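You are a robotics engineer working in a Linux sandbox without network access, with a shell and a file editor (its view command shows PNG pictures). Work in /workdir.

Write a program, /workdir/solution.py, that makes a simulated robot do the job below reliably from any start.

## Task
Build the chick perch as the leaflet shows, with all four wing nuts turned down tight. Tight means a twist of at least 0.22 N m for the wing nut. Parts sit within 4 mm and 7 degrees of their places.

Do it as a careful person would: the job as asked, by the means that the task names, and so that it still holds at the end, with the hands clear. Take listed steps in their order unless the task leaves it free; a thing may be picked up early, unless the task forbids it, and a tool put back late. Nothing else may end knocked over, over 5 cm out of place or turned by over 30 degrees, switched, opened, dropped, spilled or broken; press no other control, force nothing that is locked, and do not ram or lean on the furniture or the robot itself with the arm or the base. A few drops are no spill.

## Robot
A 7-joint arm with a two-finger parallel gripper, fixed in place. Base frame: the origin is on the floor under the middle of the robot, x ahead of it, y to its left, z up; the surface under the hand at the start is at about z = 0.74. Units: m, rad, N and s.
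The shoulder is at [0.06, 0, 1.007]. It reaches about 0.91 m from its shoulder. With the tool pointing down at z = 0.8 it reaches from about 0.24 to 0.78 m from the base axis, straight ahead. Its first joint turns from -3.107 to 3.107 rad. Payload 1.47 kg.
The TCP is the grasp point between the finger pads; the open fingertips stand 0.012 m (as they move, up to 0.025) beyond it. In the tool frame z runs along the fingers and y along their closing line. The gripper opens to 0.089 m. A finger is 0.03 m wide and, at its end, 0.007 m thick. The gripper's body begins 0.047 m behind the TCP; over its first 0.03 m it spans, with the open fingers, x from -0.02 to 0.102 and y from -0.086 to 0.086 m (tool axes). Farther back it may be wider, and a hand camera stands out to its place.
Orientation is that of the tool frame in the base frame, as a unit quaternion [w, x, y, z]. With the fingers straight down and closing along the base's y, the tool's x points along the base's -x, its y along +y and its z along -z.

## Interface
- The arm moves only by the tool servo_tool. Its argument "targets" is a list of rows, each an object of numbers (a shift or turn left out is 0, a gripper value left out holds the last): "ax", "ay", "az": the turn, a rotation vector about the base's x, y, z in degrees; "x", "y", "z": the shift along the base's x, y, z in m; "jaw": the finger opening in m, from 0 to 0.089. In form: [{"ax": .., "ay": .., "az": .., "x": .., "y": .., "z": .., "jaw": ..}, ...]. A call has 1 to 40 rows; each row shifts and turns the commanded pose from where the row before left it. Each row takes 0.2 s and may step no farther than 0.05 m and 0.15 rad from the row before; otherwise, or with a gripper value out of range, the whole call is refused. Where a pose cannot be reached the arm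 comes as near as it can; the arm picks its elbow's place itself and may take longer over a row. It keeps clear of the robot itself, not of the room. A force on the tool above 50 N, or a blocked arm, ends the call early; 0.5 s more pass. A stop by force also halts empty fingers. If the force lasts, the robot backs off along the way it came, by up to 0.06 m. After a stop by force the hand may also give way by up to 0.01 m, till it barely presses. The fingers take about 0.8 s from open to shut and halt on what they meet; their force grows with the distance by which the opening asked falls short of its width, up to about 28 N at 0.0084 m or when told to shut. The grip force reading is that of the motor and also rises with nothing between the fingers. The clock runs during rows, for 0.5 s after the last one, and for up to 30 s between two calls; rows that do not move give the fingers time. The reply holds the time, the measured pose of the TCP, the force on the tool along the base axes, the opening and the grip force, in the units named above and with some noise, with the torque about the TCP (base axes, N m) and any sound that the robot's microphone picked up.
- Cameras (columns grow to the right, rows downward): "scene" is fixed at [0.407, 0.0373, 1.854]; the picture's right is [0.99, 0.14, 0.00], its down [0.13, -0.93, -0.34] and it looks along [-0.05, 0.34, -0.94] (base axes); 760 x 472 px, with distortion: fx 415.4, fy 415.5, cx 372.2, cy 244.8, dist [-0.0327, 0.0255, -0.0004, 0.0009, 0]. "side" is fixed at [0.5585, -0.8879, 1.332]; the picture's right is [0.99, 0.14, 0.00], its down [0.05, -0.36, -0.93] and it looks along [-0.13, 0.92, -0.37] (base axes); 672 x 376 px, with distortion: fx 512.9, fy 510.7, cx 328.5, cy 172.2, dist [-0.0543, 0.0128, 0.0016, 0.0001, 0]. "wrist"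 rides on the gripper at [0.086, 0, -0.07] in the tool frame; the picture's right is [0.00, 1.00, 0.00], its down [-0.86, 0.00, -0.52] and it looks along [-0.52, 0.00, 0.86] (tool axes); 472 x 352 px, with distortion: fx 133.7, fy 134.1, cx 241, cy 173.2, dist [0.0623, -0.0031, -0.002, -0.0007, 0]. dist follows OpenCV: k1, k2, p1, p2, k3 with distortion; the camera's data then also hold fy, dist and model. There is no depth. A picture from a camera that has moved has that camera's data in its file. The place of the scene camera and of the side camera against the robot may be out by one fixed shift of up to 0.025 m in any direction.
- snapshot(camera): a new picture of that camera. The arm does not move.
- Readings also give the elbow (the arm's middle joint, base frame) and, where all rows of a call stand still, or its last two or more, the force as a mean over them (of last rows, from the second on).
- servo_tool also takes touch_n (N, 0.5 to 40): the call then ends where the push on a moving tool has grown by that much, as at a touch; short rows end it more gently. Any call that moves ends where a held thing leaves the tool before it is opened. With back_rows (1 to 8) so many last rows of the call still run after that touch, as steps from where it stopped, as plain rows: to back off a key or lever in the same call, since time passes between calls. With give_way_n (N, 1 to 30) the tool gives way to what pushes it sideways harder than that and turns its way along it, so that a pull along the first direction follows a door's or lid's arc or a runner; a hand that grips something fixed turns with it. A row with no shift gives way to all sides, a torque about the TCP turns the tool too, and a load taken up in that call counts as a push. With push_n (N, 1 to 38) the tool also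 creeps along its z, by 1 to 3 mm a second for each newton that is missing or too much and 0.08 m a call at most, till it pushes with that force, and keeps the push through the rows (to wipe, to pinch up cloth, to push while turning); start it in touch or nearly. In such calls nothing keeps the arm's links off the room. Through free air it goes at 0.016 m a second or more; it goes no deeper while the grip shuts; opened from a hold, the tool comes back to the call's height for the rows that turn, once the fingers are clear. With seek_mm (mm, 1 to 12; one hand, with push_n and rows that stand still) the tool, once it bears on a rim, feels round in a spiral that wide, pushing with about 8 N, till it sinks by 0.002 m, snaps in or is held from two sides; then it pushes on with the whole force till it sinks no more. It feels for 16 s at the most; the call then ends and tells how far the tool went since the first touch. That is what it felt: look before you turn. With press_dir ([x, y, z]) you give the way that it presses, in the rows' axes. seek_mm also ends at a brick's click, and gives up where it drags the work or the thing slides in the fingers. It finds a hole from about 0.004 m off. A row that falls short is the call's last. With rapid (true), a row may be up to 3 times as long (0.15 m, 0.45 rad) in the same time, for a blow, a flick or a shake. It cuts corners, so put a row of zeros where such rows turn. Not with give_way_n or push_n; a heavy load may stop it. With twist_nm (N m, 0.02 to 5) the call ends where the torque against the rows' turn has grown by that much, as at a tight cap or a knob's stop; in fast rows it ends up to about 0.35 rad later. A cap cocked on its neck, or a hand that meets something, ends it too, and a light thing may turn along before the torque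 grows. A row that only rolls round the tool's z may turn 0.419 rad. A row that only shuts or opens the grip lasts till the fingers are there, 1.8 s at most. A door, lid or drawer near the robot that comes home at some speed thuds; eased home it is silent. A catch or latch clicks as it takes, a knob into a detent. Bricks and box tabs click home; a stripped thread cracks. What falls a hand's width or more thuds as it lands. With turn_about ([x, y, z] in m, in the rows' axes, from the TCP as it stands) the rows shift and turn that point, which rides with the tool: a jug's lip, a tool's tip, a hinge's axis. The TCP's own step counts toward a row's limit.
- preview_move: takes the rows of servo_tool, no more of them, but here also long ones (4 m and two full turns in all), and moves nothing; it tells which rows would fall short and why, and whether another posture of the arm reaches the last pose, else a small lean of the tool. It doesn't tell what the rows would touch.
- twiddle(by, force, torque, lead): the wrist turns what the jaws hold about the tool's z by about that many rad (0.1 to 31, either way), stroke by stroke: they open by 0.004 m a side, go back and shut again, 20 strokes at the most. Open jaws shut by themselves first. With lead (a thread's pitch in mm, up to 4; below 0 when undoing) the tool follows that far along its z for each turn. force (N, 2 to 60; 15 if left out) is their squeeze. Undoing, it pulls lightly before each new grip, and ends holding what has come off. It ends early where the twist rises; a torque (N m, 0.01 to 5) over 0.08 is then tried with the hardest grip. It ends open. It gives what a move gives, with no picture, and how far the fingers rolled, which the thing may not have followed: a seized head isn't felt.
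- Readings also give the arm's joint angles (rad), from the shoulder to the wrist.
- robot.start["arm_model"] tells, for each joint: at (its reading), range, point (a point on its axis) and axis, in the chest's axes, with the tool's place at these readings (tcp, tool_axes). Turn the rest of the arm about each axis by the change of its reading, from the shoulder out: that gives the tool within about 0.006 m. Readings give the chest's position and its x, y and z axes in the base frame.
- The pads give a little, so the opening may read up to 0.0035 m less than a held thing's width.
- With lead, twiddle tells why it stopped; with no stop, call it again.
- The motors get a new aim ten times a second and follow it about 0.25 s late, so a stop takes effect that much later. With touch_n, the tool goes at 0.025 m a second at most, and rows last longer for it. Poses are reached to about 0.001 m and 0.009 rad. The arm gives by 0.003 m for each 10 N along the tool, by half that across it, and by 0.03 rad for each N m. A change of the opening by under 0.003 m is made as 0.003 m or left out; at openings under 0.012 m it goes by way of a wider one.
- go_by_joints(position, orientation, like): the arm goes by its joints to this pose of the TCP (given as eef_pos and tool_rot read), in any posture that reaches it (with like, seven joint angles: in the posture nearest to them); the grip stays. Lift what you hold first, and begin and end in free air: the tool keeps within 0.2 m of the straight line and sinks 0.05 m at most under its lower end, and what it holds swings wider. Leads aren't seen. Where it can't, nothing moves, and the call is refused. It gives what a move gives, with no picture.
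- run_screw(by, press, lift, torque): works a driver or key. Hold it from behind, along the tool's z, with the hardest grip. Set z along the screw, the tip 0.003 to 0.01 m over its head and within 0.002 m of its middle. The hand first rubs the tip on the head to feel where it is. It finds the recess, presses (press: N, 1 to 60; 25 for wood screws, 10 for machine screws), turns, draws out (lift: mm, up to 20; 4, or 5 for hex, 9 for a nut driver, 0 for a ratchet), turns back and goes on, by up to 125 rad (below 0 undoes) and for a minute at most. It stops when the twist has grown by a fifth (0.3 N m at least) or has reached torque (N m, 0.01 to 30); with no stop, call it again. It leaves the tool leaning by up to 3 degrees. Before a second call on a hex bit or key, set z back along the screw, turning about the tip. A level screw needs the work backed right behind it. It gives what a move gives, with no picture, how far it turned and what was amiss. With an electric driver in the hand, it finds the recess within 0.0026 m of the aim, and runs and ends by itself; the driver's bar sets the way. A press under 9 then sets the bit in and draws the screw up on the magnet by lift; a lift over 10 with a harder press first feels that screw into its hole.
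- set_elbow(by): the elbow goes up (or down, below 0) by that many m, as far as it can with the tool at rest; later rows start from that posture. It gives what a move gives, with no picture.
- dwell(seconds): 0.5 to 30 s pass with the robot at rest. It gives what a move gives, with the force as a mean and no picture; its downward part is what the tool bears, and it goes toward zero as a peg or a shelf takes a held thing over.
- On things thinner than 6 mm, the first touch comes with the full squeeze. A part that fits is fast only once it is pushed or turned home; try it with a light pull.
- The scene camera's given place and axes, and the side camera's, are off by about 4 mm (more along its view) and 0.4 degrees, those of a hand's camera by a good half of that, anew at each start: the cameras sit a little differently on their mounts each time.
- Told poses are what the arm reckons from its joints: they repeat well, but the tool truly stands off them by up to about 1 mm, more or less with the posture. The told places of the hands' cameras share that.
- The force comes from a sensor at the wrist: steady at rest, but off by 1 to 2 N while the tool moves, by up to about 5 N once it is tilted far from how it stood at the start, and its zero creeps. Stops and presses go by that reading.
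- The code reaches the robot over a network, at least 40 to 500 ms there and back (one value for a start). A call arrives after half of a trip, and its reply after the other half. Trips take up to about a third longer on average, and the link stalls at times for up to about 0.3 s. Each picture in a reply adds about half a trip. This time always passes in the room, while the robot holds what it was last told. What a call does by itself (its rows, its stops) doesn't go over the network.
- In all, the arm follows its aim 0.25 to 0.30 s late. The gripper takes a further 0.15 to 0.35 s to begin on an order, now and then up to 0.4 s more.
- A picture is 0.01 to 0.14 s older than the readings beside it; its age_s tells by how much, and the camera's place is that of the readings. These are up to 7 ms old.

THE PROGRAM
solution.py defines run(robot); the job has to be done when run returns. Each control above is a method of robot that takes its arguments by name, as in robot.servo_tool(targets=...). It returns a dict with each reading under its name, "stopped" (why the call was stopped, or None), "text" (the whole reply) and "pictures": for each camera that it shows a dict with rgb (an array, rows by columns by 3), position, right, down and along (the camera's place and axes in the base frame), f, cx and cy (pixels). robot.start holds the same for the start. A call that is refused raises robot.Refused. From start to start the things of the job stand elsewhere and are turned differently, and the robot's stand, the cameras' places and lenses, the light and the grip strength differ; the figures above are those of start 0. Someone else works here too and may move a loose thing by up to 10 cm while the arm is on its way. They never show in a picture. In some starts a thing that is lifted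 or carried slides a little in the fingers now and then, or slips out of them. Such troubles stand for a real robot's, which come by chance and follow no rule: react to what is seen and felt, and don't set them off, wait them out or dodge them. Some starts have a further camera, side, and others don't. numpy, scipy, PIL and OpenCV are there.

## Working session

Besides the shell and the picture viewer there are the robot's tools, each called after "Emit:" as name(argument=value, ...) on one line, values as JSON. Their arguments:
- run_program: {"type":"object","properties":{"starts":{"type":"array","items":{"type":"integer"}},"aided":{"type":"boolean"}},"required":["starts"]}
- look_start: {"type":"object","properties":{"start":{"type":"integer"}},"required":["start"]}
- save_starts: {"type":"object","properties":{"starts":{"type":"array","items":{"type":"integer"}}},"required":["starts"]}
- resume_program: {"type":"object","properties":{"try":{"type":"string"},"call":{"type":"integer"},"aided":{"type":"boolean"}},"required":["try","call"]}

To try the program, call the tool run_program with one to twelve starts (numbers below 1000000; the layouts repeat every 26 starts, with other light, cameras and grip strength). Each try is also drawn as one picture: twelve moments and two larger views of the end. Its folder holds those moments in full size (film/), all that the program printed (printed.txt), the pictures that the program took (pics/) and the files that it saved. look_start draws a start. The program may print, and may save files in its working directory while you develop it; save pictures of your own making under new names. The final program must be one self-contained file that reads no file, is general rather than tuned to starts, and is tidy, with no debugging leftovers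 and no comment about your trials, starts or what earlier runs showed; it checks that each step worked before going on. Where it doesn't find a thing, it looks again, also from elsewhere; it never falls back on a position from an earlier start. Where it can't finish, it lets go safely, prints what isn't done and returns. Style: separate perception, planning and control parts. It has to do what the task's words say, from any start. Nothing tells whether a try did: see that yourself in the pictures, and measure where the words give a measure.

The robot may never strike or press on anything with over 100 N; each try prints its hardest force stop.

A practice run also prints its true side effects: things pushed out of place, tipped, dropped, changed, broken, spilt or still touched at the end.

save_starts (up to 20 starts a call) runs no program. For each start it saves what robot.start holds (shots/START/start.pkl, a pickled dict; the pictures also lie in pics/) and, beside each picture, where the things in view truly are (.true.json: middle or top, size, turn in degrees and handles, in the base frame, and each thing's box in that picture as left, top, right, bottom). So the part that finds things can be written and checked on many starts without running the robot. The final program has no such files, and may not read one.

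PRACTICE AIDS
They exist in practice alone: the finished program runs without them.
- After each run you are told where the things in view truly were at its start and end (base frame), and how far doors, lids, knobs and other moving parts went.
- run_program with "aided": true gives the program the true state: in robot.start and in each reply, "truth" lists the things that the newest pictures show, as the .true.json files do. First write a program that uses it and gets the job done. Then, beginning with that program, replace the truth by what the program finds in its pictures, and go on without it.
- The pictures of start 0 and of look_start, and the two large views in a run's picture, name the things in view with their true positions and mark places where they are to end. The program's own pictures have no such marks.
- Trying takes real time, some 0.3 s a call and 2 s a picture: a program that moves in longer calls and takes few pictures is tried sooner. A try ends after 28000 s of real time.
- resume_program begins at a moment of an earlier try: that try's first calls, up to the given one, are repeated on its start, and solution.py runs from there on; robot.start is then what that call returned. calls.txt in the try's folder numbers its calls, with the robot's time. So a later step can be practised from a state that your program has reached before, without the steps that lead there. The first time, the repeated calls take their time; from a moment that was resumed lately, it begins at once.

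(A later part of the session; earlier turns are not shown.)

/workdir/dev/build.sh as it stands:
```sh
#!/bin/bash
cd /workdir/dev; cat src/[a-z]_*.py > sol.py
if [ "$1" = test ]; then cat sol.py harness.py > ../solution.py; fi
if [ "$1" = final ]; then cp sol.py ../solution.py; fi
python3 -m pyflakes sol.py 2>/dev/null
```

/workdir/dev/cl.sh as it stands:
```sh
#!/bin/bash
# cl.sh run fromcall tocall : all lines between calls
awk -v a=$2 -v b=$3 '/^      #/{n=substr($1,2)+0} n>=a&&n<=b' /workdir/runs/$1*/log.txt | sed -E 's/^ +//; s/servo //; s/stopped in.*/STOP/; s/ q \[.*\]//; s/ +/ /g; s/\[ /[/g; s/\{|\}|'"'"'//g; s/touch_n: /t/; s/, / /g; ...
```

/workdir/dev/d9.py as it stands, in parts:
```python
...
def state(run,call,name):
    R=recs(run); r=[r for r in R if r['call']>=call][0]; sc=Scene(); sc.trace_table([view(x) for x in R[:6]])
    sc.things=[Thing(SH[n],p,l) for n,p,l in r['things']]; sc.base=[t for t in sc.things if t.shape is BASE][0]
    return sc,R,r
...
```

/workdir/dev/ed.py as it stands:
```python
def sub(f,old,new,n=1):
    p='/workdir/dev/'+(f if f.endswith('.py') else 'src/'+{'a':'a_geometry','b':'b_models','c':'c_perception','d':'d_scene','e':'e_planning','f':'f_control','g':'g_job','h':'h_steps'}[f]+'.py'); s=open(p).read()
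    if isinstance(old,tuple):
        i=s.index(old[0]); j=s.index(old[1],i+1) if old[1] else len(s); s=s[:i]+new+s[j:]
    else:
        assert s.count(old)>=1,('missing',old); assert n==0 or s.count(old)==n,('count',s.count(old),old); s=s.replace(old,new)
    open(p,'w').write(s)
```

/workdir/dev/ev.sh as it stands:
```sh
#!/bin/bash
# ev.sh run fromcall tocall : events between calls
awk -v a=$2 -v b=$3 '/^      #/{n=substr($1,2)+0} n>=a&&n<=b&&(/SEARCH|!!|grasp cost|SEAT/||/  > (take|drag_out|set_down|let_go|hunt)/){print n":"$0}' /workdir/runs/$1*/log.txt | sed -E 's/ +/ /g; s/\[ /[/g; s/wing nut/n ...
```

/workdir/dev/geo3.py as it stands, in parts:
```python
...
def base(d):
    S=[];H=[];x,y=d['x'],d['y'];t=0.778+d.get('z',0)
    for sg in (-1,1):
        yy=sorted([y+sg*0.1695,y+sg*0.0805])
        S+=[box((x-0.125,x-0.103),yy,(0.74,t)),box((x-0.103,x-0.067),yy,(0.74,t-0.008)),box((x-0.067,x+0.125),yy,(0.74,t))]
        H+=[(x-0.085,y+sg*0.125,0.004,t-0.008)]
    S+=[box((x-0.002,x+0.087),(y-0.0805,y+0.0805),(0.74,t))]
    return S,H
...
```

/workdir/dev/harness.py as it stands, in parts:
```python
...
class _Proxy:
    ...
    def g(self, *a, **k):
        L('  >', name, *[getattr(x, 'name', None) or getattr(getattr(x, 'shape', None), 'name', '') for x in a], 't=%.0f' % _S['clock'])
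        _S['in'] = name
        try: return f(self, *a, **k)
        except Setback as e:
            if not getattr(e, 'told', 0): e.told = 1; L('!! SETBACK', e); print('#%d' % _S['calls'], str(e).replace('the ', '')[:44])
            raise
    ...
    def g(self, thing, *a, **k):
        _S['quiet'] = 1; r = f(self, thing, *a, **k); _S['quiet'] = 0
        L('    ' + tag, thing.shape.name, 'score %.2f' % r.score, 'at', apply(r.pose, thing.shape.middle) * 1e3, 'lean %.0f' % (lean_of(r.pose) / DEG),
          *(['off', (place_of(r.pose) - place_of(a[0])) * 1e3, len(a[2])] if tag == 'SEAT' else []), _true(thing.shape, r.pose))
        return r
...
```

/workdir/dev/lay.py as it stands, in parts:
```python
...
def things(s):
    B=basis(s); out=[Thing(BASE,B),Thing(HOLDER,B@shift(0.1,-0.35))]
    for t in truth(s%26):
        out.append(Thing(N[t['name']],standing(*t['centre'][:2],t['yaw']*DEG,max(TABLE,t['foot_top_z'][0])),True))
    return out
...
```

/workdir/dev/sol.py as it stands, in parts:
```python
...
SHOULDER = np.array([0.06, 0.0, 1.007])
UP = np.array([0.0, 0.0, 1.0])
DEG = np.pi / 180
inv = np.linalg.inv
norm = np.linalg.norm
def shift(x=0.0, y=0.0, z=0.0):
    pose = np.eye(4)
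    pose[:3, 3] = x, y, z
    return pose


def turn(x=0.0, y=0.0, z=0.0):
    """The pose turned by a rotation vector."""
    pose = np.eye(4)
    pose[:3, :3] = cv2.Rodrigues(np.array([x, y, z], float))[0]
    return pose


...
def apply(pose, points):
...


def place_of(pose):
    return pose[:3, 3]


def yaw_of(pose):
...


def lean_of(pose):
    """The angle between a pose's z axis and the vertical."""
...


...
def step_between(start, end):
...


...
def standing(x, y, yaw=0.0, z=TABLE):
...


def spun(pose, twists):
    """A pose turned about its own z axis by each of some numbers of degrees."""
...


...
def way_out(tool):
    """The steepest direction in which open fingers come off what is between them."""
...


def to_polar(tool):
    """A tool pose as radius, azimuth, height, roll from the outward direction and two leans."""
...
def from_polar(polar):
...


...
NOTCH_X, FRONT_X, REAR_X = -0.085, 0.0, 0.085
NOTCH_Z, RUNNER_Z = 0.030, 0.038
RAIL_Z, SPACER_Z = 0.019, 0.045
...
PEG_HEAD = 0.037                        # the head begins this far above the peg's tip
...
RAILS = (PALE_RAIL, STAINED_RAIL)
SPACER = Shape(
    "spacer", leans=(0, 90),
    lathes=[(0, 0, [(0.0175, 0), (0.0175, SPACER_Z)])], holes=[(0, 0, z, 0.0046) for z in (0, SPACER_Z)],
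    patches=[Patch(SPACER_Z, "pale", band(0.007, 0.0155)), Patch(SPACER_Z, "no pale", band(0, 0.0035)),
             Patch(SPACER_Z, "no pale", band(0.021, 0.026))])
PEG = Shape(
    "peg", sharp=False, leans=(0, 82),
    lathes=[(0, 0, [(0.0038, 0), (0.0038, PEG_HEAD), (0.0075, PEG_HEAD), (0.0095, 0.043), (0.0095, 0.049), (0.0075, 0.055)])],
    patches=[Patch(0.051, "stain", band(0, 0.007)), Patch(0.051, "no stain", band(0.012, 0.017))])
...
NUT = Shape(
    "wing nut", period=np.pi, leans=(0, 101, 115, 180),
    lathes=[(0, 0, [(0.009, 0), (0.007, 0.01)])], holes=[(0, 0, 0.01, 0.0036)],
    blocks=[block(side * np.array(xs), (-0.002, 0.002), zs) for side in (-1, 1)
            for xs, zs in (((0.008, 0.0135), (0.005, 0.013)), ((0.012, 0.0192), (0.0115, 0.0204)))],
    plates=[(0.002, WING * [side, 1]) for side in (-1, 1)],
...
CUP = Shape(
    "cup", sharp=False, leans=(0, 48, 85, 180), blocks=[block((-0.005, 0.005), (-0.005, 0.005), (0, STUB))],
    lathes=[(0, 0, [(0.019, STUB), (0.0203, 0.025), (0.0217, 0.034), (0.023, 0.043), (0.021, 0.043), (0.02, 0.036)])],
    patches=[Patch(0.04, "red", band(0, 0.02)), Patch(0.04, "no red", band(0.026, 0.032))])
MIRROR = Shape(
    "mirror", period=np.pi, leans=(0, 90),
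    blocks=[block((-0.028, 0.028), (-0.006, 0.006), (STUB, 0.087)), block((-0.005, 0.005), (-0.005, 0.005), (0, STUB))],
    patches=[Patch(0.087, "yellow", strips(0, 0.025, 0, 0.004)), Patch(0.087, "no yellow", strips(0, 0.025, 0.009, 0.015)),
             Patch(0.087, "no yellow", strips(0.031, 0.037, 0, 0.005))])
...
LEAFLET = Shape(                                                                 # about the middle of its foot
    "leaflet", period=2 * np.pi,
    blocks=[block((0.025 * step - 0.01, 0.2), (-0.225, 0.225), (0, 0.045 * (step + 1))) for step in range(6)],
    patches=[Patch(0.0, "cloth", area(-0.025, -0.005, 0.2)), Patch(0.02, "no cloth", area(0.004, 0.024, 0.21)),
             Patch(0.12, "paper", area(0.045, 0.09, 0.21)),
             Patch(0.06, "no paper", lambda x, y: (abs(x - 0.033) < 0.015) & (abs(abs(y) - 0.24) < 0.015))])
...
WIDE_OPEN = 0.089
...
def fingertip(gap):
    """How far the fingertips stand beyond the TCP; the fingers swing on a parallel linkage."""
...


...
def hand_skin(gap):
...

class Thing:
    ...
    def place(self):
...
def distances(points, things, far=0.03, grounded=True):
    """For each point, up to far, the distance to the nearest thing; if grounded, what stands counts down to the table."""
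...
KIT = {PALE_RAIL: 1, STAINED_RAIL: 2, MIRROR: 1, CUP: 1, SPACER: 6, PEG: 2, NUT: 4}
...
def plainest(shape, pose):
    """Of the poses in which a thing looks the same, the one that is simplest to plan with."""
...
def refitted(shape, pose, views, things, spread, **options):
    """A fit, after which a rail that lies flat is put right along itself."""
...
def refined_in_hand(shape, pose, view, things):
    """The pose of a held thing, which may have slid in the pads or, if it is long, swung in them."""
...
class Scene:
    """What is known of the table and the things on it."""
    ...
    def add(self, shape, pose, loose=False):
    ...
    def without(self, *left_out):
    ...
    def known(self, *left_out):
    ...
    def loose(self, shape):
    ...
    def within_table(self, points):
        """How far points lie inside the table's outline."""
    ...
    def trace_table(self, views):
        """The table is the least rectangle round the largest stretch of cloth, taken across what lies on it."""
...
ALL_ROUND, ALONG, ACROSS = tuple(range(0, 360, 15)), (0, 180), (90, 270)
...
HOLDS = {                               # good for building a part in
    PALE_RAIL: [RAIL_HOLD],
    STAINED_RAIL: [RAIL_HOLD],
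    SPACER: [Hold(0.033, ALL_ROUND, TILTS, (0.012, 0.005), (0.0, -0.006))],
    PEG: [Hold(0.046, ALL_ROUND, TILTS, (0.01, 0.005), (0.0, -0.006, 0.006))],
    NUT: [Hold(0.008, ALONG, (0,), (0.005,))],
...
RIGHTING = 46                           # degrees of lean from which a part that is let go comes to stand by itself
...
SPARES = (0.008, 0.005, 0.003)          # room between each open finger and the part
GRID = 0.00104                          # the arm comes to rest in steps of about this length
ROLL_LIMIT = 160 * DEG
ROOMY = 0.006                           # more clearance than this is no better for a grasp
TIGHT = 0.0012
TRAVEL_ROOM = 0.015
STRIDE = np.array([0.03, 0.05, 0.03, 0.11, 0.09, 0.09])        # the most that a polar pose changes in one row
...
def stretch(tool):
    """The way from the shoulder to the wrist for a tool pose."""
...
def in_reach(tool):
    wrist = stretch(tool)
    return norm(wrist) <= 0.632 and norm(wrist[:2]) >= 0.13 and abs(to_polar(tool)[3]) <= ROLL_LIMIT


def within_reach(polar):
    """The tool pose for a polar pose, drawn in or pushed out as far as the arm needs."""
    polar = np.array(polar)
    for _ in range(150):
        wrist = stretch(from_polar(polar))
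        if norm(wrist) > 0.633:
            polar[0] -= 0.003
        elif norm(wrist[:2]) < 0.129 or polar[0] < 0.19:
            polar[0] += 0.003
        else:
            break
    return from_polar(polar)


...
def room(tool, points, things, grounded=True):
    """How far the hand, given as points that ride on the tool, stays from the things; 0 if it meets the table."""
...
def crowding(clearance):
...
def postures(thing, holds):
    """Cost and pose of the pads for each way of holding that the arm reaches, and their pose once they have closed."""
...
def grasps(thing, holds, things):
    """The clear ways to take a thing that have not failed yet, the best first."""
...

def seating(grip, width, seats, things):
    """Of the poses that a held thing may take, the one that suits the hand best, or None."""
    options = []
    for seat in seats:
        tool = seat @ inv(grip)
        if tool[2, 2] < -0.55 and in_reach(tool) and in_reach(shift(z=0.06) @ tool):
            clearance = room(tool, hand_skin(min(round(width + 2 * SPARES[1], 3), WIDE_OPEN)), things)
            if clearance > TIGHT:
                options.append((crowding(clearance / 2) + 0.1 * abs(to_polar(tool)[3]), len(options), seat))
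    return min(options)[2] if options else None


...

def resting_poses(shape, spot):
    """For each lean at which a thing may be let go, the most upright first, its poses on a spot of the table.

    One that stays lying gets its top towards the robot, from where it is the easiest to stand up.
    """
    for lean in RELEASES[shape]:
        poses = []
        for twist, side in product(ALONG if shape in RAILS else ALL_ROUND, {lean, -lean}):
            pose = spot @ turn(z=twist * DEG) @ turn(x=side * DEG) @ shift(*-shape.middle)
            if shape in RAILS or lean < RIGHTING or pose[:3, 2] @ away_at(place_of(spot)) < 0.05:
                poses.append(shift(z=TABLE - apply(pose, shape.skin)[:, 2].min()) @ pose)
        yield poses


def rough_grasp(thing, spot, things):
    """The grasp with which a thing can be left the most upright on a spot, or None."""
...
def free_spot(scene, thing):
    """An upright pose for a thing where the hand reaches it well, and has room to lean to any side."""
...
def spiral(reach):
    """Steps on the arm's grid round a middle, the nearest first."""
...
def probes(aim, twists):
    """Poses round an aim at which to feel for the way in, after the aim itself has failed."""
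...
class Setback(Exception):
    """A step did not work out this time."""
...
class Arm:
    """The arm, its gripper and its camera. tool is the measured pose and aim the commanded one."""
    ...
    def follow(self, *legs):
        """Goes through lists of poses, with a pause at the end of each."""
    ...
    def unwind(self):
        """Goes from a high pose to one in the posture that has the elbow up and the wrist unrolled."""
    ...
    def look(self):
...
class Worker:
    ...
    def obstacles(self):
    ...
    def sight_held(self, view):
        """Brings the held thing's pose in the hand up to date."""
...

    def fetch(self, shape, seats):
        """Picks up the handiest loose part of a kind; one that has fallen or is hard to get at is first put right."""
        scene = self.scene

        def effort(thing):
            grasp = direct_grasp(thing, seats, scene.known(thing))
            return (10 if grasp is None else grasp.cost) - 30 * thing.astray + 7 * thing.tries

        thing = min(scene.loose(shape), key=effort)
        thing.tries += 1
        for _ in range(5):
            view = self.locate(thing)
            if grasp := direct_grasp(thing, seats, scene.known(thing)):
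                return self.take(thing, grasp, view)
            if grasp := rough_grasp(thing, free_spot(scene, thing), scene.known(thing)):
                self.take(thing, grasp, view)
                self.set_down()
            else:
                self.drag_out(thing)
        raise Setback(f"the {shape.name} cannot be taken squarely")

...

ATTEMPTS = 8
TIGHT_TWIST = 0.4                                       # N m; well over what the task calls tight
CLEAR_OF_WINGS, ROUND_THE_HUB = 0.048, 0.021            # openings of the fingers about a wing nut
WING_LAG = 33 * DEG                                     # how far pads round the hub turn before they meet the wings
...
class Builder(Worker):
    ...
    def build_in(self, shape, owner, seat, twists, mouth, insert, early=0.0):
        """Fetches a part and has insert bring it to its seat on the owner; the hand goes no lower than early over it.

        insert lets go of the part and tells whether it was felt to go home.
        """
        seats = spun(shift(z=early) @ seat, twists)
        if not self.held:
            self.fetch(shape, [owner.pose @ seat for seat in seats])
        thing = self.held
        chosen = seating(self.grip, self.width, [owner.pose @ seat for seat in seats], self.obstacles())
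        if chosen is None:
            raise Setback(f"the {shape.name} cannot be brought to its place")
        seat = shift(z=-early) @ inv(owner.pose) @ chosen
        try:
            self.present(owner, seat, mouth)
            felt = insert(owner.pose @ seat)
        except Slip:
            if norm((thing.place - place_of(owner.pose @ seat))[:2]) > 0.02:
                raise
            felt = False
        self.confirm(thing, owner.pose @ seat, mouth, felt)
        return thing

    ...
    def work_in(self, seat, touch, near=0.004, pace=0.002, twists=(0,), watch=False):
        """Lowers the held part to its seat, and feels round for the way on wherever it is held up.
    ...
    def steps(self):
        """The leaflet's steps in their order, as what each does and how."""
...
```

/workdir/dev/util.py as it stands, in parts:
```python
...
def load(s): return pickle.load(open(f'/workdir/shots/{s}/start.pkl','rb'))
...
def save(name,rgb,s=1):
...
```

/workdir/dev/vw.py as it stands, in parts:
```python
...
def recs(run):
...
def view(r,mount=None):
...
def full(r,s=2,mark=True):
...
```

```bash
cd /workdir/dev; cat lay.py; sed -n 1,40p vis.py; nproc; python3 - <<'E'
from ed import sub
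sub('b','''    lathes=[(0, 0, [(0.0038, 0), (0.0038, PEG_HEAD), (0.0075, PEG_HEAD), (0.0095, 0.043), (0.0095, 0.049), (0.0075, 0.055)])],''',
'''    lathes=[(0, 0, [(0.0026, 0), (0.0038, 0.0012), (0.0038, PEG_HEAD),
                    (0.0075, PEG_HEAD), (0.0095, 0.043), (0.0095, 0.049), (0.0075, 0.055)])],''')
sub('d',('def refined_in_hand','class Scene'),'''def refined_in_hand(shape, pose, view, things, slide):
    """The pose of a held thing, which may have slid so far down the pads or, if it is long, swung in them."""
    pads = view.tool @ shift(z=fingertip(view.gap) - 0.008)
    pads[:3, 2] = way_out(view.tool)
    pads[:3, 0] = np.cross(pads[:3, 1], pads[:3, 2])
    spread = {**dict.fromkeys(RAILS, (0.001, 0.0004, slide, 0.005, 0.03, 0.005)),
              PEG: (0.0005, 0.0002, slide, 0.04, 0.06, 0),
              MIRROR: (0.0005, 0.0002, slide, 0, 0.03, 0)}.get(shape, (0.0005, 0.0002, slide, 0, 0, 0))
    return refitted(shape, pose, [view], things, spread, reaches=(5, 3, 2, 1.5), pivot=pads).pose


''')
sub('g','def sight_held(self, view):','def sight_held(self, view, slide=0.003):')
sub('g','view, self.scene.known(self.held))','view, self.scene.known(self.held), slide)')
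sub('e',('def probes',None),'''def probes(aim, twists):
    """Poses at and round an aim at which to feel for the way in."""
    return (shift(*step * GRID) @ pose for step in [np.zeros(2), *spiral(3)] for pose in spun(aim, twists))
''')
sub('h','twists=(0,), watch=False):','twists=(0,), review=None):')
sub('h','With watch, it looks after each touch whether that has turned the part in the fingers.','review, if given, is called at each such touch.')
sub('h','''            if watch:
                self.sight_held(arm.look())
''','''            if review:
                review()
''')
sub('h','''        arm = self.arm
        self.work_in(shift(z=PEG_HEAD - 0.011) @ seat, 2.5, pace=0.0008, watch=True)
''','''        arm = self.arm
        review = partial(self.sight_tip, seat[2, 3] + PEG_HEAD, -0.02 * side * self.scene.base.pose[:3, 1])
        self.work_in(shift(z=PEG_HEAD - 0.011) @ seat, 2.5, pace=0.0008, review=review)
''')
sub('h','''    def push_peg(''','''    def sight_tip(self, top, aside):
        """Measures a peg that has missed its hole: the touch tells its height, and a look from aside its lean."""
        arm, sunk = self.arm, top - self.held.place[2]
        if sunk < 0.004:
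            self.grip = inv(arm.tool) @ shift(z=sunk) @ self.held.pose
            arm.follow([shift(z=0.004) @ arm.aim], [shift(*aside + 0.004 * UP) @ arm.aim])
            self.sight_held(arm.look(), slide=0.0002)

    def push_peg(''')
E
./build.sh
```

```text
from util import truth,basepose,save
from sol import *
N={'pale rail':PALE_RAIL,'stained rail':STAINED_RAIL,'round spacer':SPACER,'wooden peg':PEG,'wing nut':NUT,'treat cup':CUP,'small mirror':MIRROR}
def basis(s):
    R,t=basepose(s); B=np.eye(4); B[:3,:3]=R; B[:3,3]=[t[0],t[1],TABLE]; return B
def things(s):
    B=basis(s); out=[Thing(BASE,B),Thing(HOLDER,B@shift(0.1,-0.35))]
    for t in truth(s%26):
        out.append(Thing(N[t['name']],standing(*t['centre'][:2],t['yaw']*DEG,max(TABLE,t['foot_top_z'][0])),True))
    return out
def draw(th,B,sc=330):
    im=np.full((int(0.75*sc),int(1.3*sc),3),255,np.uint8)
    def px(P):
        q=apply(inv(B),P); return np.stack([(0.66-q[...,1])*sc,(0.37-q[...,0])*sc],-1).round().astype(np.int32)
    col={'base':(200,170,90),'pale rail':(220,190,100),'stained rail':(130,50,30),'spacer':(230,160,40),'peg':(0,0,0),'wing nut':(0,0,255),'cup':(255,0,0),'mirror':(0,160,0),'holder':(190,190,190)}
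    for t in th:
        for so in t.shape.solids:
            cv2.fillConvexPoly(im,cv2.convexHull(px(apply(t.pose,skin(so,0.005)))),col.get(t.shape.name,(9,9,9)))
    a=np.linspace(0,7,200)
    for r in (0.2,0.72):
        cv2.polylines(im,[px(SHOULDER+r*np.stack([np.cos(a),np.sin(a),0*a],1))],False,(120,120,255),1)
    cv2.rectangle(im,(0,0),im.shape[1::-1],(0,0,0),1)
    return im
if __name__=='__main__':
    ims=[]
    for s in range(26):
        im=draw(things(s),basis(s),290); cv2.putText(im,str(s),(4,14),0,0.5,(0,0,0)); ims.append(im)
    while len(ims)%4: ims.append(ims[0]*0)
    save('lay',np.vstack([np.hstack(ims[i:i+4]) for i in range(0,len(ims),4)]))
from util import survey,SS,save,loadpic
from sol import *
import pickle
def mosaic(V,z,B,xr,yr,cell):
    for v in V:
        for k in range(3): v.cues['c%d'%k]=np.clip(v.image[...,k],0,255).astype(np.uint8)
    c=apply(B,[np.mean(xr),np.mean(yr),0]); R=np.hypot(xr[1]-xr[0],yr[1]-yr[0])/2; st=np.arange(-R,R,cell)
    im=np.dstack([from_above(V,'c%d'%k,z,c[0]+st,c[1]+st)[0] for k in range(3)])*255
    X,Y=np.meshgrid(np.arange(xr[1],xr[0],-cell),np.arange(yr[1],yr[0],-cell),indexing='ij'); P=apply(B,np.dstack([X,Y,0*X]))
    return np.clip(sample(im.astype(np.float32),(P[...,:2]-c[:2]+R)/cell)*1.3,0,255).astype(np.uint8)
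def crop(v,P,w=60,s=5,pts=None):
    c=v.project(np.array(P))-w/2
    im=cv2.warpAffine(np.clip(v.image*1.3,0,255).astype(np.uint8),np.array([[s,0,-c[0]*s],[0,s,-c[1]*s]],float),(w*s,w*s),flags=cv2.INTER_CUBIC)
    if pts is not None:
        for u in v.project(pts): cv2.circle(im,tuple(((u-c)*s).round().astype(int)),1,(255,0,255),-1)
    return im
def grid(ims,n):
    while len(ims)%n: ims.append(ims[0]*0)
    return np.vstack([np.hstack(ims[i:i+n]) for i in range(0,len(ims),n)])
2
```

```bash
cd /workdir/dev; cat > au.py <<'E'
# offline audit of the plans over layouts
from vw import *
import lay,time,sol
class Mock(Builder):
    def __init__(s,k,seed=0):
        s.scene=sc=Scene(); th=lay.things(k); B=th[0].pose; sc.base=th[0]; s.notes=[]
        sc.things+=th; sc.table=(B@shift(0.0,0,0),np.array([.37,.66])); sc.add(LEAFLET,B@shift(.30,0,0))
        s.held=None
        if seed:
            rng=np.random.default_rng(seed)
            for t in th[2:]:
                if t.shape in (CUP,MIRROR): continue
                for _ in range(30):
                    a=rng.uniform(0,7); p=shift(*rng.uniform(.04,.1)*turn(z=a)[:3,0])@t.pose@turn(z=rng.uniform(-.5,.5))
                    P=apply(p,t.shape.skin)
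                    if rng.random()<.5 and distances(P,sc.without(t)).min()>.01 and sc.within_table(P).min()>.02 and norm((place_of(p)-SHOULDER)[:2])<.8: t.pose=p; break
    def locate(s,t): pass
    def take(s,t,g,v):
        s.held,s.grip,s.width=t,g.grip,g.width; l=np.arccos(min(1,-g.tool[2,2]))/DEG
        if g.cost>3 or l>31: s.notes.append('%s c%.1f l%.0f r%.2f'%(t.shape.name[:4],g.cost,l,norm((t.place-SHOULDER)[:2])))
    def present(s,owner,seat,mouth):
        for rise in (0.035,.007):
            tool=shift(z=mouth+rise)@owner.pose@seat@inv(s.grip)
            if norm(stretch(tool))>.633: s.notes.append('FAR-present %s %.3f'%(s.held.shape.name,norm(stretch(tool))))
    def slide_on(s,*a,**k): s.held=None; return True
    push_peg=hang_on_bolts=thread_on=slide_on
    def run_down(s,foot): return True
    def confirm(s,t,seat,mouth,felt): t.pose,t.loose=seat,False
    def survey(s): pass
    def set_down(s):
        t=s.held
        for poses in resting_poses(t.shape,free_spot(s.scene,t)):
            if (seat:=seating(s.grip,s.width,poses,s.obstacles())) is not None: break
        else: raise Setback('no room')
        t.pose=plainest(t.shape,seat) if lean_of(seat)>RIGHTING*DEG else standing(*apply(seat,t.shape.middle)[:2],yaw_of(seat)); s.held=None; s.notes.append('SET %s %.0f'%(t.shape.name,lean_of(seat)/DEG))
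    def drag_out(s,t): raise Setback('DRAG %s r%.3f'%(t.shape.name,norm((t.place-SHOULDER)[:2])))
def audit(k,seed=0):
    m=Mock(k,seed); t0=time.time()
    for name,step in m.steps():
        try: step()
        except Setback as e: m.notes.append('FAIL '+name+': '+str(e)); m.held=None
    B=m.scene.base.pose
    print(k,'bolt r %.3f'%max(norm((apply(B,[x,y,0])-SHOULDER)[:2]) for x in (0,.085) for y in(-.125,.125)),'; '.join(m.notes),'%.0fs'%(time.time()-t0),flush=True); return m
if __name__=='__main__':
    seed=int(sys.argv[1])
    for k in map(int,sys.argv[2:]) if sys.argv[2:] else range(26): audit(k,seed)
E
python3 - <<'E'
from vw import *
for run in ('028_start167','028_start168','028_start169','026_start156'):
    R=recs(run); r=R[45]; sc=Scene(); sc.trace_table([view(x) for x in R[:6]]); B=[p for n,p,l in r['things'] if n=='base'][0]
    print(run,[(n,place_of(inv(B)@p).round(2),round(yaw_of(inv(B)@p)/DEG)) for n,p,l in r['things'] if n in('leaflet','holder')],place_of(inv(B)@sc.table[0]).round(2),round(yaw_of(inv(B)@sc.table[0])/DEG),sc.table[1])
E
```

```text
028_start167 [('leaflet', array([0.2 , 0.18, 0.  ]), -8), ('holder', array([ 0.1 , -0.35,  0.  ]), 0)] [ 0.13 -0.    0.  ] 1 [0.35433002 0.61310795]
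028_start168 [('leaflet', array([0.24, 0.22, 0.  ]), -5), ('holder', array([ 0.1 , -0.35,  0.  ]), 0)] [0.13 0.   0.  ] 1 [0.35872233 0.6172164 ]
028_start169 [('leaflet', array([0.28, 0.21, 0.  ]), 0), ('holder', array([ 0.1 , -0.35,  0.  ]), 0)] [ 0.14 -0.    0.  ] 1 [0.3518507 0.6155387]
026_start156 [('leaflet', array([0.22, 0.28, 0.  ]), -8), ('holder', array([ 0.1 , -0.35,  0.  ]), 0)] [ 0.14 -0.    0.  ] 0 [0.35638182 0.61750221]
```

```bash
cd /workdir/dev; sed -i 's/sc.table=(B@shift(0.0,0,0),np.array(\[.37,.66\])); sc.add(LEAFLET,B@shift(.30,0,0))/sc.table=(B@shift(0.135,0,0),np.array([.355,.615])); sc.add(LEAFLET,B@shift(.24,.22,0))/' au.py; export OMP_NUM_THREADS=1 OPENBLAS_NUM_THREADS=1; (python3 au.py 0 $(seq 0 12) > a1.out 2>&1 &  python3 au.py 0 $(seq 13 25) > a2.out 2>&1; wait); cat a1.out a2.out
```

```text
Traceback (most recent call last):
  File "/workdir/dev/au.py", line 46, in <module>
    for k in map(int,sys.argv[2:]) if sys.argv[2:] else range(26): audit(k,seed)
                                                                   ~~~~~^^^^^^^^
  File "/workdir/dev/au.py", line 40, in audit
    try: step()
         ~~~~^^
  File "/workdir/dev/sol.py", line 2147, in screw_nut
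    self.fetch(NUT, spun(base.pose @ bolt, ALL_ROUND))
    ~~~~~~~~~~^^^^^^^^^^^^^^^^^^^^^^^^^^^^^^^^^^^^^^^^
  File "/workdir/dev/sol.py", line 1885, in fetch
    thing = min(scene.loose(shape), key=effort)
ValueError: min() iterable argument is empty
Traceback (most recent call last):
  File "/workdir/dev/au.py", line 46, in <module>
    for k in map(int,sys.argv[2:]) if sys.argv[2:] else range(26): audit(k,seed)
                                                                   ~~~~~^^^^^^^^
  File "/workdir/dev/au.py", line 40, in audit
    try: step()
         ~~~~^^
  File "/workdir/dev/sol.py", line 2147, in screw_nut
    self.fetch(NUT, spun(base.pose @ bolt, ALL_ROUND))
    ~~~~~~~~~~^^^^^^^^^^^^^^^^^^^^^^^^^^^^^^^^^^^^^^^^
  File "/workdir/dev/sol.py", line 1885, in fetch
    thing = min(scene.loose(shape), key=effort)
ValueError: min() iterable argument is empty
```

```bash
cd /workdir/dev; cat util.py; ls ../runs | sed 's/.*start//' | awk '{print $1%26}' | sort -n | uniq | tr '\n' ' '; ls ../runs | grep -E '^(018|02)' | tr '\n' ' '
```

```text
import pickle,cv2,json,numpy as np,glob,os
def load(s): return pickle.load(open(f'/workdir/shots/{s}/start.pkl','rb'))
def truth(s):
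    th={}
    for c in ('scene','side','wrist'):
        for t in json.load(open(f'/workdir/shots/{s}/pics/000_{c}.true.json'))['things']:
            th[(t['name'],tuple(t['centre']))]=t
    return list(th.values())
def loadpic(path):
    p=json.load(open(path.replace('.png','.json')))
    p['rgb']=cv2.imread(path)[:,:,::-1].copy()
    for k in ('position','right','down','along','dist'): p[k]=np.array(p[k],float)
    return p
def proj(p,X):
    X=np.asarray(X,float)-p['position']
    z=X@p['along']; x=X@p['right']/z; y=X@p['down']/z
    k1,k2,p1,p2,k3=p['dist']; r2=x*x+y*y
    g=1+k1*r2+k2*r2*r2+k3*r2**3
    xd=x*g+2*p1*x*y+p2*(r2+2*x*x); yd=y*g+p1*(r2+2*y*y)+2*p2*x*y
    return np.stack([p['f']*xd+p['cx'],p['fy']*yd+p['cy']],-1)
def ray(p,uv):
    uv=np.asarray(uv,float).reshape(-1,1,2)
    K=np.array([[p['f'],0,p['cx']],[0,p['fy'],p['cy']],[0,0,1]])
    n=cv2.undistortPointsIter(uv,K,np.array(p['dist'],float),None,None,(3,50,1e-9)).reshape(-1,2)
    d=n[:,:1]*p['right']+n[:,1:]*p['down']+p['along']
    return d/np.linalg.norm(d,axis=1,keepdims=True)
def onz(p,uv,z):
    d=ray(p,uv); return p['position']+d*((z-p['position'][2])/d[:,2:3])
def ortho(p,z,x0,x1,y0,y1,res):
    xs=np.arange(x1,x0,-res); ys=np.arange(y1,y0,-res)
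    X,Y=np.meshgrid(xs,ys,indexing='ij')
    uv=proj(p,np.stack([X,Y,np.full_like(X,z)],-1)).astype(np.float32)
    return cv2.remap(p['rgb'],uv[...,0],uv[...,1],cv2.INTER_CUBIC)
def save(name,rgb,s=1):
    if s!=1: rgb=cv2.resize(rgb,None,fx=s,fy=s,interpolation=cv2.INTER_CUBIC)
    cv2.imwrite('/workdir/v/'+name+'.png',rgb[:,:,::-1])
def tri(obs):
    A=np.zeros((3,3));b=np.zeros(3)
    for p,uv in obs:
        d=ray(p,uv)[0]; M=np.eye(3)-np.outer(d,d); A+=M; b+=M@p['position']
    X=np.linalg.solve(A,b)
    return X,[float(np.linalg.norm(proj(p,X)-uv)) for p,uv in obs]
def basepose(s):
    c=[t for t in truth(s%26) if t['name']=='treat cup'][0]; a=np.radians(c['yaw']+90)
    R=np.array([[np.cos(a),-np.sin(a),0],[np.sin(a),np.cos(a),0],[0,0,1]])
    t=np.array(c['centre'])-R@[0.1,-0.35,0]; t[2]=0
    return R,t
def survey(s):
    f=sorted(glob.glob(f'/workdir/runs/01[89]_start{s}/views.pkl'))[-1]
    views,B,tr=pickle.load(open(f,'rb'))
    for tag,T,p in views:
        p['rgb']=cv2.imdecode(p['rgb'],1)
        for k in ('position','right','down','along','dist'): p[k]=np.array(p[k],float)
    return views,B,tr
SS=[6,0,11,19,28,35,44,65,76,101,121]
0 1 2 3 4 5 6 7 8 9 10 11 12 13 17 18 19 20 23 24 018_start6 020_start6 021_start6 022_start6 023_start1 023_start20 024_start132 024_start133 024_start134 024_start135 024_start137 024_start138 024_start143 024_start150 025_start13 025_start18 025_start2 025_start23 025_start9 026_start133 026_start143 026_start156 026_start157 027_start160 027_start161 027_start162 027_start163 028_start164 028_start165 028_start166 028_start167 028_start168 028_start169 
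```

```bash
cd /workdir/dev; python3 - <<'E'
from ed import sub
sub('au.py','''        s.held=None
        if seed:''','''        s.held=None
        for sh,n in KIT.items():
            while len(sc.loose(sh))<n: t=sc.add(sh,B,True); t.pose=free_spot(sc,t)
        if seed:''')
E
export OMP_NUM_THREADS=1 OPENBLAS_NUM_THREADS=1; (python3 au.py 0 $(seq 0 12) > a1.out 2>&1 &  python3 au.py 0 $(seq 13 25) > a2.out 2>&1; wait); cat a1.out a2.out
```

```text
0 bolt r 0.599 SET wing nut 0 11s
1 bolt r 0.562 SET wing nut 0 11s
2 bolt r 0.618 SET wing nut 0; FAIL turn the rear left wing nut down tight: DRAG wing nut r0.420 12s
3 bolt r 0.641 SET wing nut 0; SET wing nut 0 9s
4 bolt r 0.585 SET wing nut 0 9s
5 bolt r 0.562  8s
6 bolt r 0.539  11s
7 bolt r 0.588 SET wing nut 0 10s
8 bolt r 0.582  9s
9 bolt r 0.630 SET wing nut 0; FAIL turn the rear left wing nut down tight: DRAG wing nut r0.420 12s
10 bolt r 0.582 SET wing nut 0; wing c3.2 l42 r0.75; SET wing nut 0; FAIL turn the rear left wing nut down tight: DRAG wing nut r0.400 13s
11 bolt r 0.686 FAR-present spacer 0.646; FAR-present spacer 0.637; SET wing nut 0; SET wing nut 0; SET wing nut 0; SET wing nut 0; SET wing nut 0; SET wing nut 0; FAIL turn the rear left wing nut down tight: the wing nut cannot be taken squarely 12s
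12 bolt r 0.645 spac c2.6 l42 r0.78; SET wing nut 0; SET wing nut 0; FAIL turn the rear left wing nut down tight: DRAG wing nut r0.440 13s
13 bolt r 0.568  9s
14 bolt r 0.618  7s
15 bolt r 0.599 SET wing nut 0 8s
16 bolt r 0.539  9s
17 bolt r 0.668 SET wing nut 0; SET wing nut 0 9s
18 bolt r 0.618  8s
19 bolt r 0.520  8s
20 bolt r 0.539 SET wing nut 0 9s
21 bolt r 0.599 SET wing nut 0; FAIL turn the rear left wing nut down tight: DRAG wing nut r0.400 12s
22 bolt r 0.641 SET wing nut 0 9s
23 bolt r 0.686 FAR-present spacer 0.646; FAR-present spacer 0.637; FAR-present spacer 0.645; FAR-present spacer 0.636; stai c3.3 l24 r0.79; SET stained rail 0; wing c3.3 l15 r0.76; SET wing nut 0; SET wing nut 0; SET wing nut 0; SET wing nut 0; SET wing nut 0; SET wing nut 0; FAIL turn the rear left wing nut down tight: the wing nut cannot be taken squarely 14s
24 bolt r 0.539 SET wing nut 0; SET wing nut 0 11s
25 bolt r 0.599 SET wing nut 0 9s
```

```bash
cd /workdir/dev; python3 - <<'E'
from util import *
np.set_printoptions(precision=4,suppress=True)
for s in (0,11):
    m=load(s)['arm_model']; print(s,type(m)); 
    if s==0: print(m)
    else: print(load(s)['chest position'] if 'chest position' in load(s) else load(s).keys())
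E
./cl.sh 028_start167 0 2000 | grep -nE 'set_spacer|hang_rail|screw_nut' | head -20; grep -E 'short' ../runs/028_start167/log.txt | cut -c1-250 | head
```

```text
0 <class 'dict'>
{'at': [0.71227, 0.03019, 0.03229, 1.79594, -0.00087, 1.31301, -2.39791], 'range': [[-3.05433, 3.05433], [-2.02458, 2.05949], [-3.05433, 3.05433], [-0.05236, 3.15905], [-3.05433, 3.05433], [-1.65806, 3.10669], [-3.05433, 3.05433]], 'point': [[0.06, 0.0, 0.0], [0.06, 0.0, 0.0], [0.0667, 0.0058, 0.2929], [0.1053, 0.0414, 0.2913], [0.3634, 0.2792, 0.2798], [0.3634, 0.2792, 0.2798], [0.4194, 0.3309, 0.1829]], 'axis': [[0.0, 0.0, 1.0], [-0.6536, 0.7568, 0.0], [0.0229, 0.0198, 0.9995], [-0.6777, 0.7354, 0.001], [0.7114, 0.6559, -0.2526], [-0.6778, 0.7352, 0.0001], [0.0017, 0.0017, -1.0]], 'slides': [False, False, False, False, False, False, False], 'tcp': [0.4197, 0.3311, 0.0331], 'tool_axes': [[-1.0, -0.0011, -0.0017], [-0.0011, 1.0, 0.0017], [0.0017, 0.0017, -1.0]]}
11 <class 'dict'>
[-0.0001, 0.0001, 1.0069]
261:> set_spacer t=317
308:> set_spacer t=375
445:> set_spacer t=566
487:> set_spacer t=609
528:> set_spacer t=658
567:> set_spacer t=706
615:> hang_rail t=765
657:> hang_rail t=812
700:> screw_nut t=857
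761:> screw_nut t=978
843:> screw_nut t=1123
925:> screw_nut t=1269
1065:> screw_nut t=1454
1194:> screw_nut t=1615
1324:> screw_nut t=1776
1452:> screw_nut t=1934
1583:> screw_nut t=2098
1712:> screw_nut t=2258
1845:> screw_nut t=2424
```

```bash
cd /workdir/dev; cat sol.py > ../solution.py; cat >> ../solution.py <<'E'

def run(robot):
    np.set_printoptions(precision=1, suppress=True, linewidth=200)
    arm = Arm(robot); arm.unwind()
    def go(p, tag):
        a = to_polar(arm.aim); n = int(np.ceil(abs(np.array(p) - a) / STRIDE).max())
        t = arm.robot.start['clock']
        arm.follow([from_polar(q) for q in np.linspace(a, p, max(n, 1) + 1)[1:]]); g = from_polar(p)
        print(tag, '%.4f' % norm(stretch(g)), step_between(g, arm.tool) * np.repeat([1e3, 1 / DEG], 3), (arm.joints / DEG).round(0), arm.stopped)
    go([0.6, 0.0, 1.0, 0, 0, 0], 'a')
    for z in (0.92, 0.94, 0.955, 0.965, 0.972, 0.98, 0.94):
        go([0.686, 0.0, z, 0, 0, 0], 'z%.3f' % z)
    for roll in (150, -80, 0):
        go([0.686, 0.0, 0.955, roll * DEG, 0, 0], 'roll')
    go([0.686, 0.6, 0.955, 0, 0, 0], 'az'); go([0.5, 0.0, 0.955, 0, 0, 0], 'in')
    go([0.77, 0.0, 0.99, 0, 0, -30 * DEG], 'lean'); go([0.785, 0.0, 0.99, 0, 0, -30 * DEG], 'lean');  go([0.785, 0.0, 0.99, 1.5, 0, -30 * DEG], 'lean')
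    go([0.5, 0.0, 1.0, 0, 0, 0], 'in')
E
```

```text
(no output)
```

Emit:
run_program(starts=[6])

```text
start 6: the program ran to its end; ended at 53 s after 19 calls; force stops 0; side effects: none; picture: runs/029_start6/film.png
truly, at the start (base frame, m): pale rail middle [0.483, 0.321, 0.749], turned -1.0 degrees; stained rail middle [0.514, 0.416, 0.749], turned -11.0 degrees; stained rail middle [0.519, 0.553, 0.749], turned -162.0 degrees; round spacer middle [0.422, -0.404, 0.762], turned 169.0 degrees; round spacer middle [0.291, 0.105, 0.762], turned 85.0 degrees; round spacer middle [0.32, -0.287, 0.762], turned 117.0 degrees; round spacer middle [0.343, -0.356, 0.762], turned 168.0 degrees; round spacer middle [0.714, 0.077, 0.762], turned -170.0 degrees; round spacer middle [0.353, -0.133, 0.762], turned -33.0 degrees; wooden peg middle [0.62, -0.086, 0.767], turned -138.0 degrees; wooden peg middle [0.546, -0.423, 0.767], turned -111.0 degrees; treat cup middle [0.565, -0.25, 0.784], turned -90.0 degrees; small mirror middle [0.565, -0.325, 0.806], turned 0.0 degrees; wing nut middle [0.367, -0.198, 0.75], turned -112.0 degrees; wing nut middle [0.436, -0.267, 0.75], turned 25.0 degrees; wing nut middle [0.291, -0.039, 0.75], turned 131.0 degrees
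truly, at the end (base frame, m): pale rail middle [0.483, 0.321, 0.749], turned -1.0 degrees; stained rail middle [0.514, 0.416, 0.749], turned -11.0 degrees; stained rail middle [0.519, 0.553, 0.749], turned -162.0 degrees; round spacer middle [0.422, -0.404, 0.762], turned 169.0 degrees; round spacer middle [0.291, 0.105, 0.762], turned 85.0 degrees; round spacer middle [0.32, -0.287, 0.762], turned 117.0 degrees; round spacer middle [0.343, -0.356, 0.762], turned 168.0 degrees; round spacer middle [0.714, 0.077, 0.762], turned -170.0 degrees; round spacer middle [0.353, -0.133, 0.762], turned -33.0 degrees; wooden peg middle [0.62, -0.086, 0.767], turned -138.0 degrees; wooden peg middle [0.546, -0.423, 0.767], turned -111.0 degrees; treat cup middle [0.565, -0.25, 0.784], turned -90.0 degrees; small mirror middle [0.565, -0.325, 0.806], turned 0.0 degrees; wing nut middle [0.367, -0.198, 0.75], turned -112.0 degrees; wing nut middle [0.436, -0.267, 0.75], turned 25.0 degrees; wing nut middle [0.291, -0.039, 0.75], turned 131.0 degrees
a 0.5763 [-0.1  0.4  0.1  0.1 -0.2 -0.3] [-1. 25.  2. 78. -1. 77.  1.] False
z0.920 0.6306 [ 0.4 -0.   0.4  0.1 -0.2 -0.3] [-1. 50.  1. 50. -1. 79.  1.] False
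z0.940 0.6360 [ 0.4  0.1  0.5  0.1 -0.1  0.2] [-1. 51.  1. 46. -1. 83.  0.] False
z0.955 0.6404 [ 0.2 -0.   0.4  0.1  0.   0.2] [-1. 52.  1. 41. -1. 87.  0.] False
z0.965 0.6435 [-0.3 -0.3  0.4  0.1  0.   0.2] [-1. 53.  1. 38. -1. 89.  0.] False
z0.972 0.6458 [-0.4 -0.3 -0.1  0.1  0.   0.2] [-1. 54.  1. 35. -1. 91.  0.] False
z0.980 0.6485 [ 0.4 -0.1  0.2  0.1 -0.1  0.2] [-0. 58.  1. 27. -1. 95.  0.] False
z0.940 0.6360 [-0.2 -0.1  0.4  0.1  0.   0.2] [-1. 51.  1. 46. -1. 83.  0.] False
roll 0.6404 [ 0.3 -0.4 -0.1 -0.  -0.1 -0.1] [  -9.   54.   23.   41.  -18.   88. -144.] False
roll 0.6404 [ 0.  -0.3 -0.1 -0.1 -0.2 -0.1] [  4.  52. -11.  42.   8.  86.  77.] False
roll 0.6404 [ 0.1 -0.4  0.2  0.1 -0.2 -0.3] [-0. 52.  1. 42. -1. 86.  1.] False
az 0.6404 [ 0.1 -0.5 -0.4  0.1  0.  -0.2] [31. 52.  8. 42. -6. 86.  2.] False
in 0.4667 [-0.4 -0.5  0.   0.3 -0.1  0. ] [  4.   6.  -4. 111.   1.  62.  -1.] False
lean 0.6020 [-0.2 -0.5  0.   0.5 -0.   0. ] [ 2. 41. -3. 67.  3. 42. -2.] False
lean 0.6165 [ 0.  -0.2 -0.7 -0.1 -0.  -0. ] [ 2. 45. -3. 59.  3. 45. -1.] False
lean 0.6165 [ 0.   0.1 -0.4 -0.1 -0.   0.1] [ -7.  46.  12.  59. -12.  46. -81.] False
in 0.4872 [-1.1 -0.1 -0.6 -0.1  0.   0. ] [ -3.   5.   3. 106.  -0.  69.   0.] False
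```

```bash
cd /workdir/dev; python3 - <<'E'
from ed import sub
sub('e','norm(wrist) <= 0.632','norm(wrist) <= STRETCH')
sub('e','norm(wrist) > 0.633','norm(wrist) > STRETCH + 0.002')
sub('e','ROLL_LIMIT = 160 * DEG\n','ROLL_LIMIT = 160 * DEG\nSTRETCH = 0.644                         # the farthest that the wrist is taken from the shoulder\n')
sub('e',('def seating','def resting_poses'),'''def seating(grip, width, seats, things, rise=0.03):
    """Of the poses that a held thing may take from some height above, the one that suits the hand best, or None."""
    options = []
    for seat in seats:
        tool = seat @ inv(grip)
        if tool[2, 2] < -0.55 and in_reach(tool) and in_reach(shift(z=rise) @ tool):
            clearance = room(tool, hand_skin(min(round(width + 2 * SPARES[1], 3), WIDE_OPEN)), things)
            if clearance > TIGHT:
                options.append((crowding(clearance / 2) + 0.1 * abs(to_polar(tool)[3]), len(options), seat))
    return min(options)[2] if options else None


def transfer(options, seats, things, rise=0.03):
    """The first of the grasps from which their thing can also be put onto one of the seats, or None."""
    tried = set()
    for grasp in options:
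        kind = tuple(np.round(grasp.grip[:3, 2:] if len(seats) > 4 else grasp.grip[:3], 3).ravel())
        if kind not in tried and seating(grasp.grip, grasp.width, seats, things, rise) is not None:
            return grasp
        tried.add(kind)
    return None


def direct_grasp(thing, seats, things, rise):
    """The best grasp for building a thing in as it stands, or None."""
    if thing.lost or lean_of(thing.pose) > (4 if thing.shape is not PEG else 35) * DEG:
        return None
    return transfer(grasps(thing, HOLDS[thing.shape], things), seats, things, rise)


''')
sub('g','def fetch(self, shape, seats):','def fetch(self, shape, seats, rise):')
sub('g','direct_grasp(thing, seats, scene.known(thing))','direct_grasp(thing, seats, scene.known(thing), rise)',2)
sub('h','''        seats = spun(shift(z=early) @ seat, twists)
        if not self.held:
            self.fetch(shape, [owner.pose @ seat for seat in seats])''','''        seats, rise = spun(shift(z=early) @ seat, twists), mouth - early + LEEWAY
        if not self.held:
            self.fetch(shape, [owner.pose @ seat for seat in seats], rise)''')
sub('h','for seat in seats], self.obstacles())','for seat in seats], self.obstacles(), rise)')
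sub('h','self.fetch(NUT, spun(base.pose @ bolt, ALL_ROUND))','self.fetch(NUT, spun(base.pose @ bolt, ALL_ROUND), LEEWAY)')
sub('h','ATTEMPTS = 8\n','ATTEMPTS = 8\nLEEWAY = 0.02                                           # the arm must be able to hold a part so far over its mouth\n')
E
./build.sh; ./ev.sh 028_start168 200 330 | head -20; python3 - <<'E'
from d9 import *
sc,R,r=state('028_start168',285,'')
print([(t.shape.name,apply(inv(sc.base.pose),t.place).round(3),round(yaw_of(inv(sc.base.pose)@t.pose)/DEG)) for t in sc.things if t.loose or t.shape is LEAFLET])
for i,r in enumerate(R):
    if r['call']>260: print(i,r['call'],place_of(r['tool']).round(2),end='; ')
    if r['call']>330: break
E
```

```text
203: > let_go t=481
205: SEAT spacer 0.55 at [451.2 345.8 799.5] lean 0 off [-0.5 0.5 -0.1] 1 err[-1.8 -1.2 -0.5] yaw0.0 tilt0
205: grasp cost 0.0 open 51 lean 0
205: grasp cost 0.0 open 50 lean 0
208: grasp cost 0.0 open 51 lean 0
208: > take spacer t=493
227: > let_go t=539
229: SEAT spacer 0.71 at [275. 523. 799.2] lean 0 off [-0.8 0.6 -0.8] 1 err[0. -1. -0.8] yaw0.0 tilt0
229: grasp cost 0.0 open 50 lean 0
232: grasp cost 0.0 open 50 lean 0
232: > take spacer t=552
249: > let_go t=591
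251: SEAT spacer 0.59 at [511.3 405.6 844.1] lean 0 off [-0.6 0.2 -0.9] 1 err[-1.7 -1.4 -0.9] yaw0.0 tilt0
254: > drag_out spacer t=603
263: > hunt spacer t=628
274: SEARCH spacer 0.65 at [843.2 187.8 757.1] lean 91 err[-0.8 -1.2 -0.9] yaw0.0 tilt90
276: > drag_out spacer t=660
276:!! SETBACK the spacer cannot be got at
281: > hunt spacer t=674
291: SEARCH spacer 0.64 at [842.9 187.8 757.3] lean 90 err[-1.1 -1.2 -0.7] yaw0.0 tilt90
[('leaflet', array([0.238, 0.224, 0.   ]), -5), ('stained rail', array([-0.011,  0.307, -0.   ]), 2), ('stained rail', array([-0.015,  0.409, -0.   ]), -2), ('mirror', array([ 0.101, -0.424,  0.024]), 0), ('cup', array([ 0.101, -0.349,  0.023]), 0), ('spacer', array([ 0.18 , -0.53 ,  0.018]), -140), ('wing nut', array([ 0.25 , -0.384,  0.   ]), 78), ('wing nut', array([ 0.273, -0.182,  0.   ]), 18), ('wing nut', array([-0.119, -0.458,  0.   ]), 73), ('wing nut', array([ 0.056, -0.243,  0.   ]), 53)]
76 266 [0.82 0.14 0.83]; 77 268 [0.86 0.18 0.84]; 78 271 [0.78 0.3  0.84]; 79 273 [0.67 0.14 0.85]; 80 275 [0.8  0.07 0.85]; 81 277 [0.78 0.12 0.82]; 82 283 [0.82 0.15 0.84]; 83 285 [0.85 0.19 0.84]; 84 288 [0.78 0.31 0.84]; 85 290 [0.67 0.15 0.85]; 86 292 [0.8  0.08 0.85]; 87 294 [0.78 0.12 0.82]; 88 300 [0.82 0.15 0.83]; 89 302 [0.85 0.19 0.84]; 90 305 [0.78 0.31 0.83]; 91 307 [0.67 0.15 0.85]; 92 309 [0.79 0.08 0.85]; 93 311 [0.78 0.12 0.82]; 94 317 [0.82 0.15 0.83]; 95 319 [0.85 0.19 0.84]; 96 322 [0.78 0.31 0.84]; 97 324 [0.67 0.15 0.85]; 98 326 [0.8  0.08 0.85]; 99 328 [0.78 0.12 0.82]; 100 334 [0.82 0.15 0.83]; 
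```

```bash
cd /workdir/dev; python3 - <<'E'
from d9 import *
sc,R,r=state('028_start168',253,'')
th=sc.loose(SPACER)[0]; B=sc.base.pose; print(th.place, apply(inv(B),th.place), lean_of(th.pose), norm((th.place-SHOULDER)[:2]))
K=sc.known(th)
P=list(postures(th,HOLDS[SPACER])); print(len(P), sorted({round(np.arccos(-p[1][2,2])/DEG) for p in P}))
G=list(grasps(th,HOLDS[SPACER],K)); print(len(G))
for c,pads,sq in sorted(P,key=lambda p:p[0])[:60:6]:
    tool=pads@shift(z=-fingertip(.035)); print(round(c,1),[(t.shape.name,round(room(tool,hand_skin(.045),[t]),4)) for t in K if room(tool,hand_skin(.045),[t])<.01])
seats=spun(B@shift(REAR_X,.125,RUNNER_Z+SPACER_Z),ALL_ROUND); print(direct_grasp(th,seats,K,.09))
sp=free_spot(sc,th); print(place_of(sp),rough_grasp(th,sp,K))
i=[i for i,x in enumerate(R) if x is r][0]; save('a',full(R[i],2))
E
```

```text
[0.81246714 0.18936847 0.73921367] [ 1.45372439e-01 -4.90209872e-01 -3.33250052e-04] 0.0 0.7759299036972425
108 [15, 30, 42]
12
0.8 [('mirror', np.float64(-0.0055))]
1.2 [('mirror', np.float64(-0.0012))]
1.2 [('mirror', np.float64(-0.0057)), ('holder', np.float64(0.0088))]
1.5 [('mirror', np.float64(-0.0053))]
1.6 [('mirror', np.float64(-0.0056))]
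1.7 [('mirror', np.float64(-0.0056)), ('cup', np.float64(-0.01)), ('holder', np.float64(0.005))]
1.9 [('mirror', np.float64(-0.0059))]
2.0 [('mirror', np.float64(-0.0044))]
2.0 [('mirror', np.float64(-0.0042)), ('holder', np.float64(0.0083))]
2.1 [('mirror', np.float64(-0.006)), ('holder', np.float64(0.005))]
Grasp(tool=array([[ 1.92340034e-01,  9.65925826e-01,  1.73183745e-01,
         8.10300191e-01],
       [ 7.17822780e-01, -2.58819045e-01,  6.46330534e-01,
         1.81281293e-01],
       [ 6.69130606e-01, -2.18297277e-14, -7.43144825e-01,
         7.81512229e-01],
       [ 0.00000000e+00,  0.00000000e+00,  0.00000000e+00,
         1.00000000e+00]]), opening=np.float64(0.051), grip=array([[ 1.92340034e-01,  7.17822780e-01,  6.69130606e-01,
        -2.20813100e-02],
       [ 9.65925826e-01, -2.58819045e-01,  6.45645887e-17,
         0.00000000e+00],
       [ 1.73183745e-01,  6.46330534e-01, -7.43144825e-01,
         3.70362196e-02],
       [ 0.00000000e+00,  0.00000000e+00,  0.00000000e+00,
         1.00000000e+00]]), width=np.float64(0.0349), cost=np.float64(2.206207392754106))
[0.52624223 0.11409726 0.74      ] Grasp(tool=array([[ 1.92340034e-01,  9.65925826e-01,  1.73183745e-01,
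         8.10300191e-01],
       [ 7.17822780e-01, -2.58819045e-01,  6.46330534e-01,
         1.81281293e-01],
       [ 6.69130606e-01, -2.18297277e-14, -7.43144825e-01,
         7.81512229e-01],
       [ 0.00000000e+00,  0.00000000e+00,  0.00000000e+00,
         1.00000000e+00]]), opening=np.float64(0.051), grip=array([[ 1.92340034e-01,  7.17822780e-01,  6.69130606e-01,
        -2.20813100e-02],
       [ 9.65925826e-01, -2.58819045e-01,  6.45645887e-17,
         0.00000000e+00],
       [ 1.73183745e-01,  6.46330534e-01, -7.43144825e-01,
         3.70362196e-02],
       [ 0.00000000e+00,  0.00000000e+00,  0.00000000e+00,
         1.00000000e+00]]), width=np.float64(0.0349), cost=np.float64(2.206207392754106))
```

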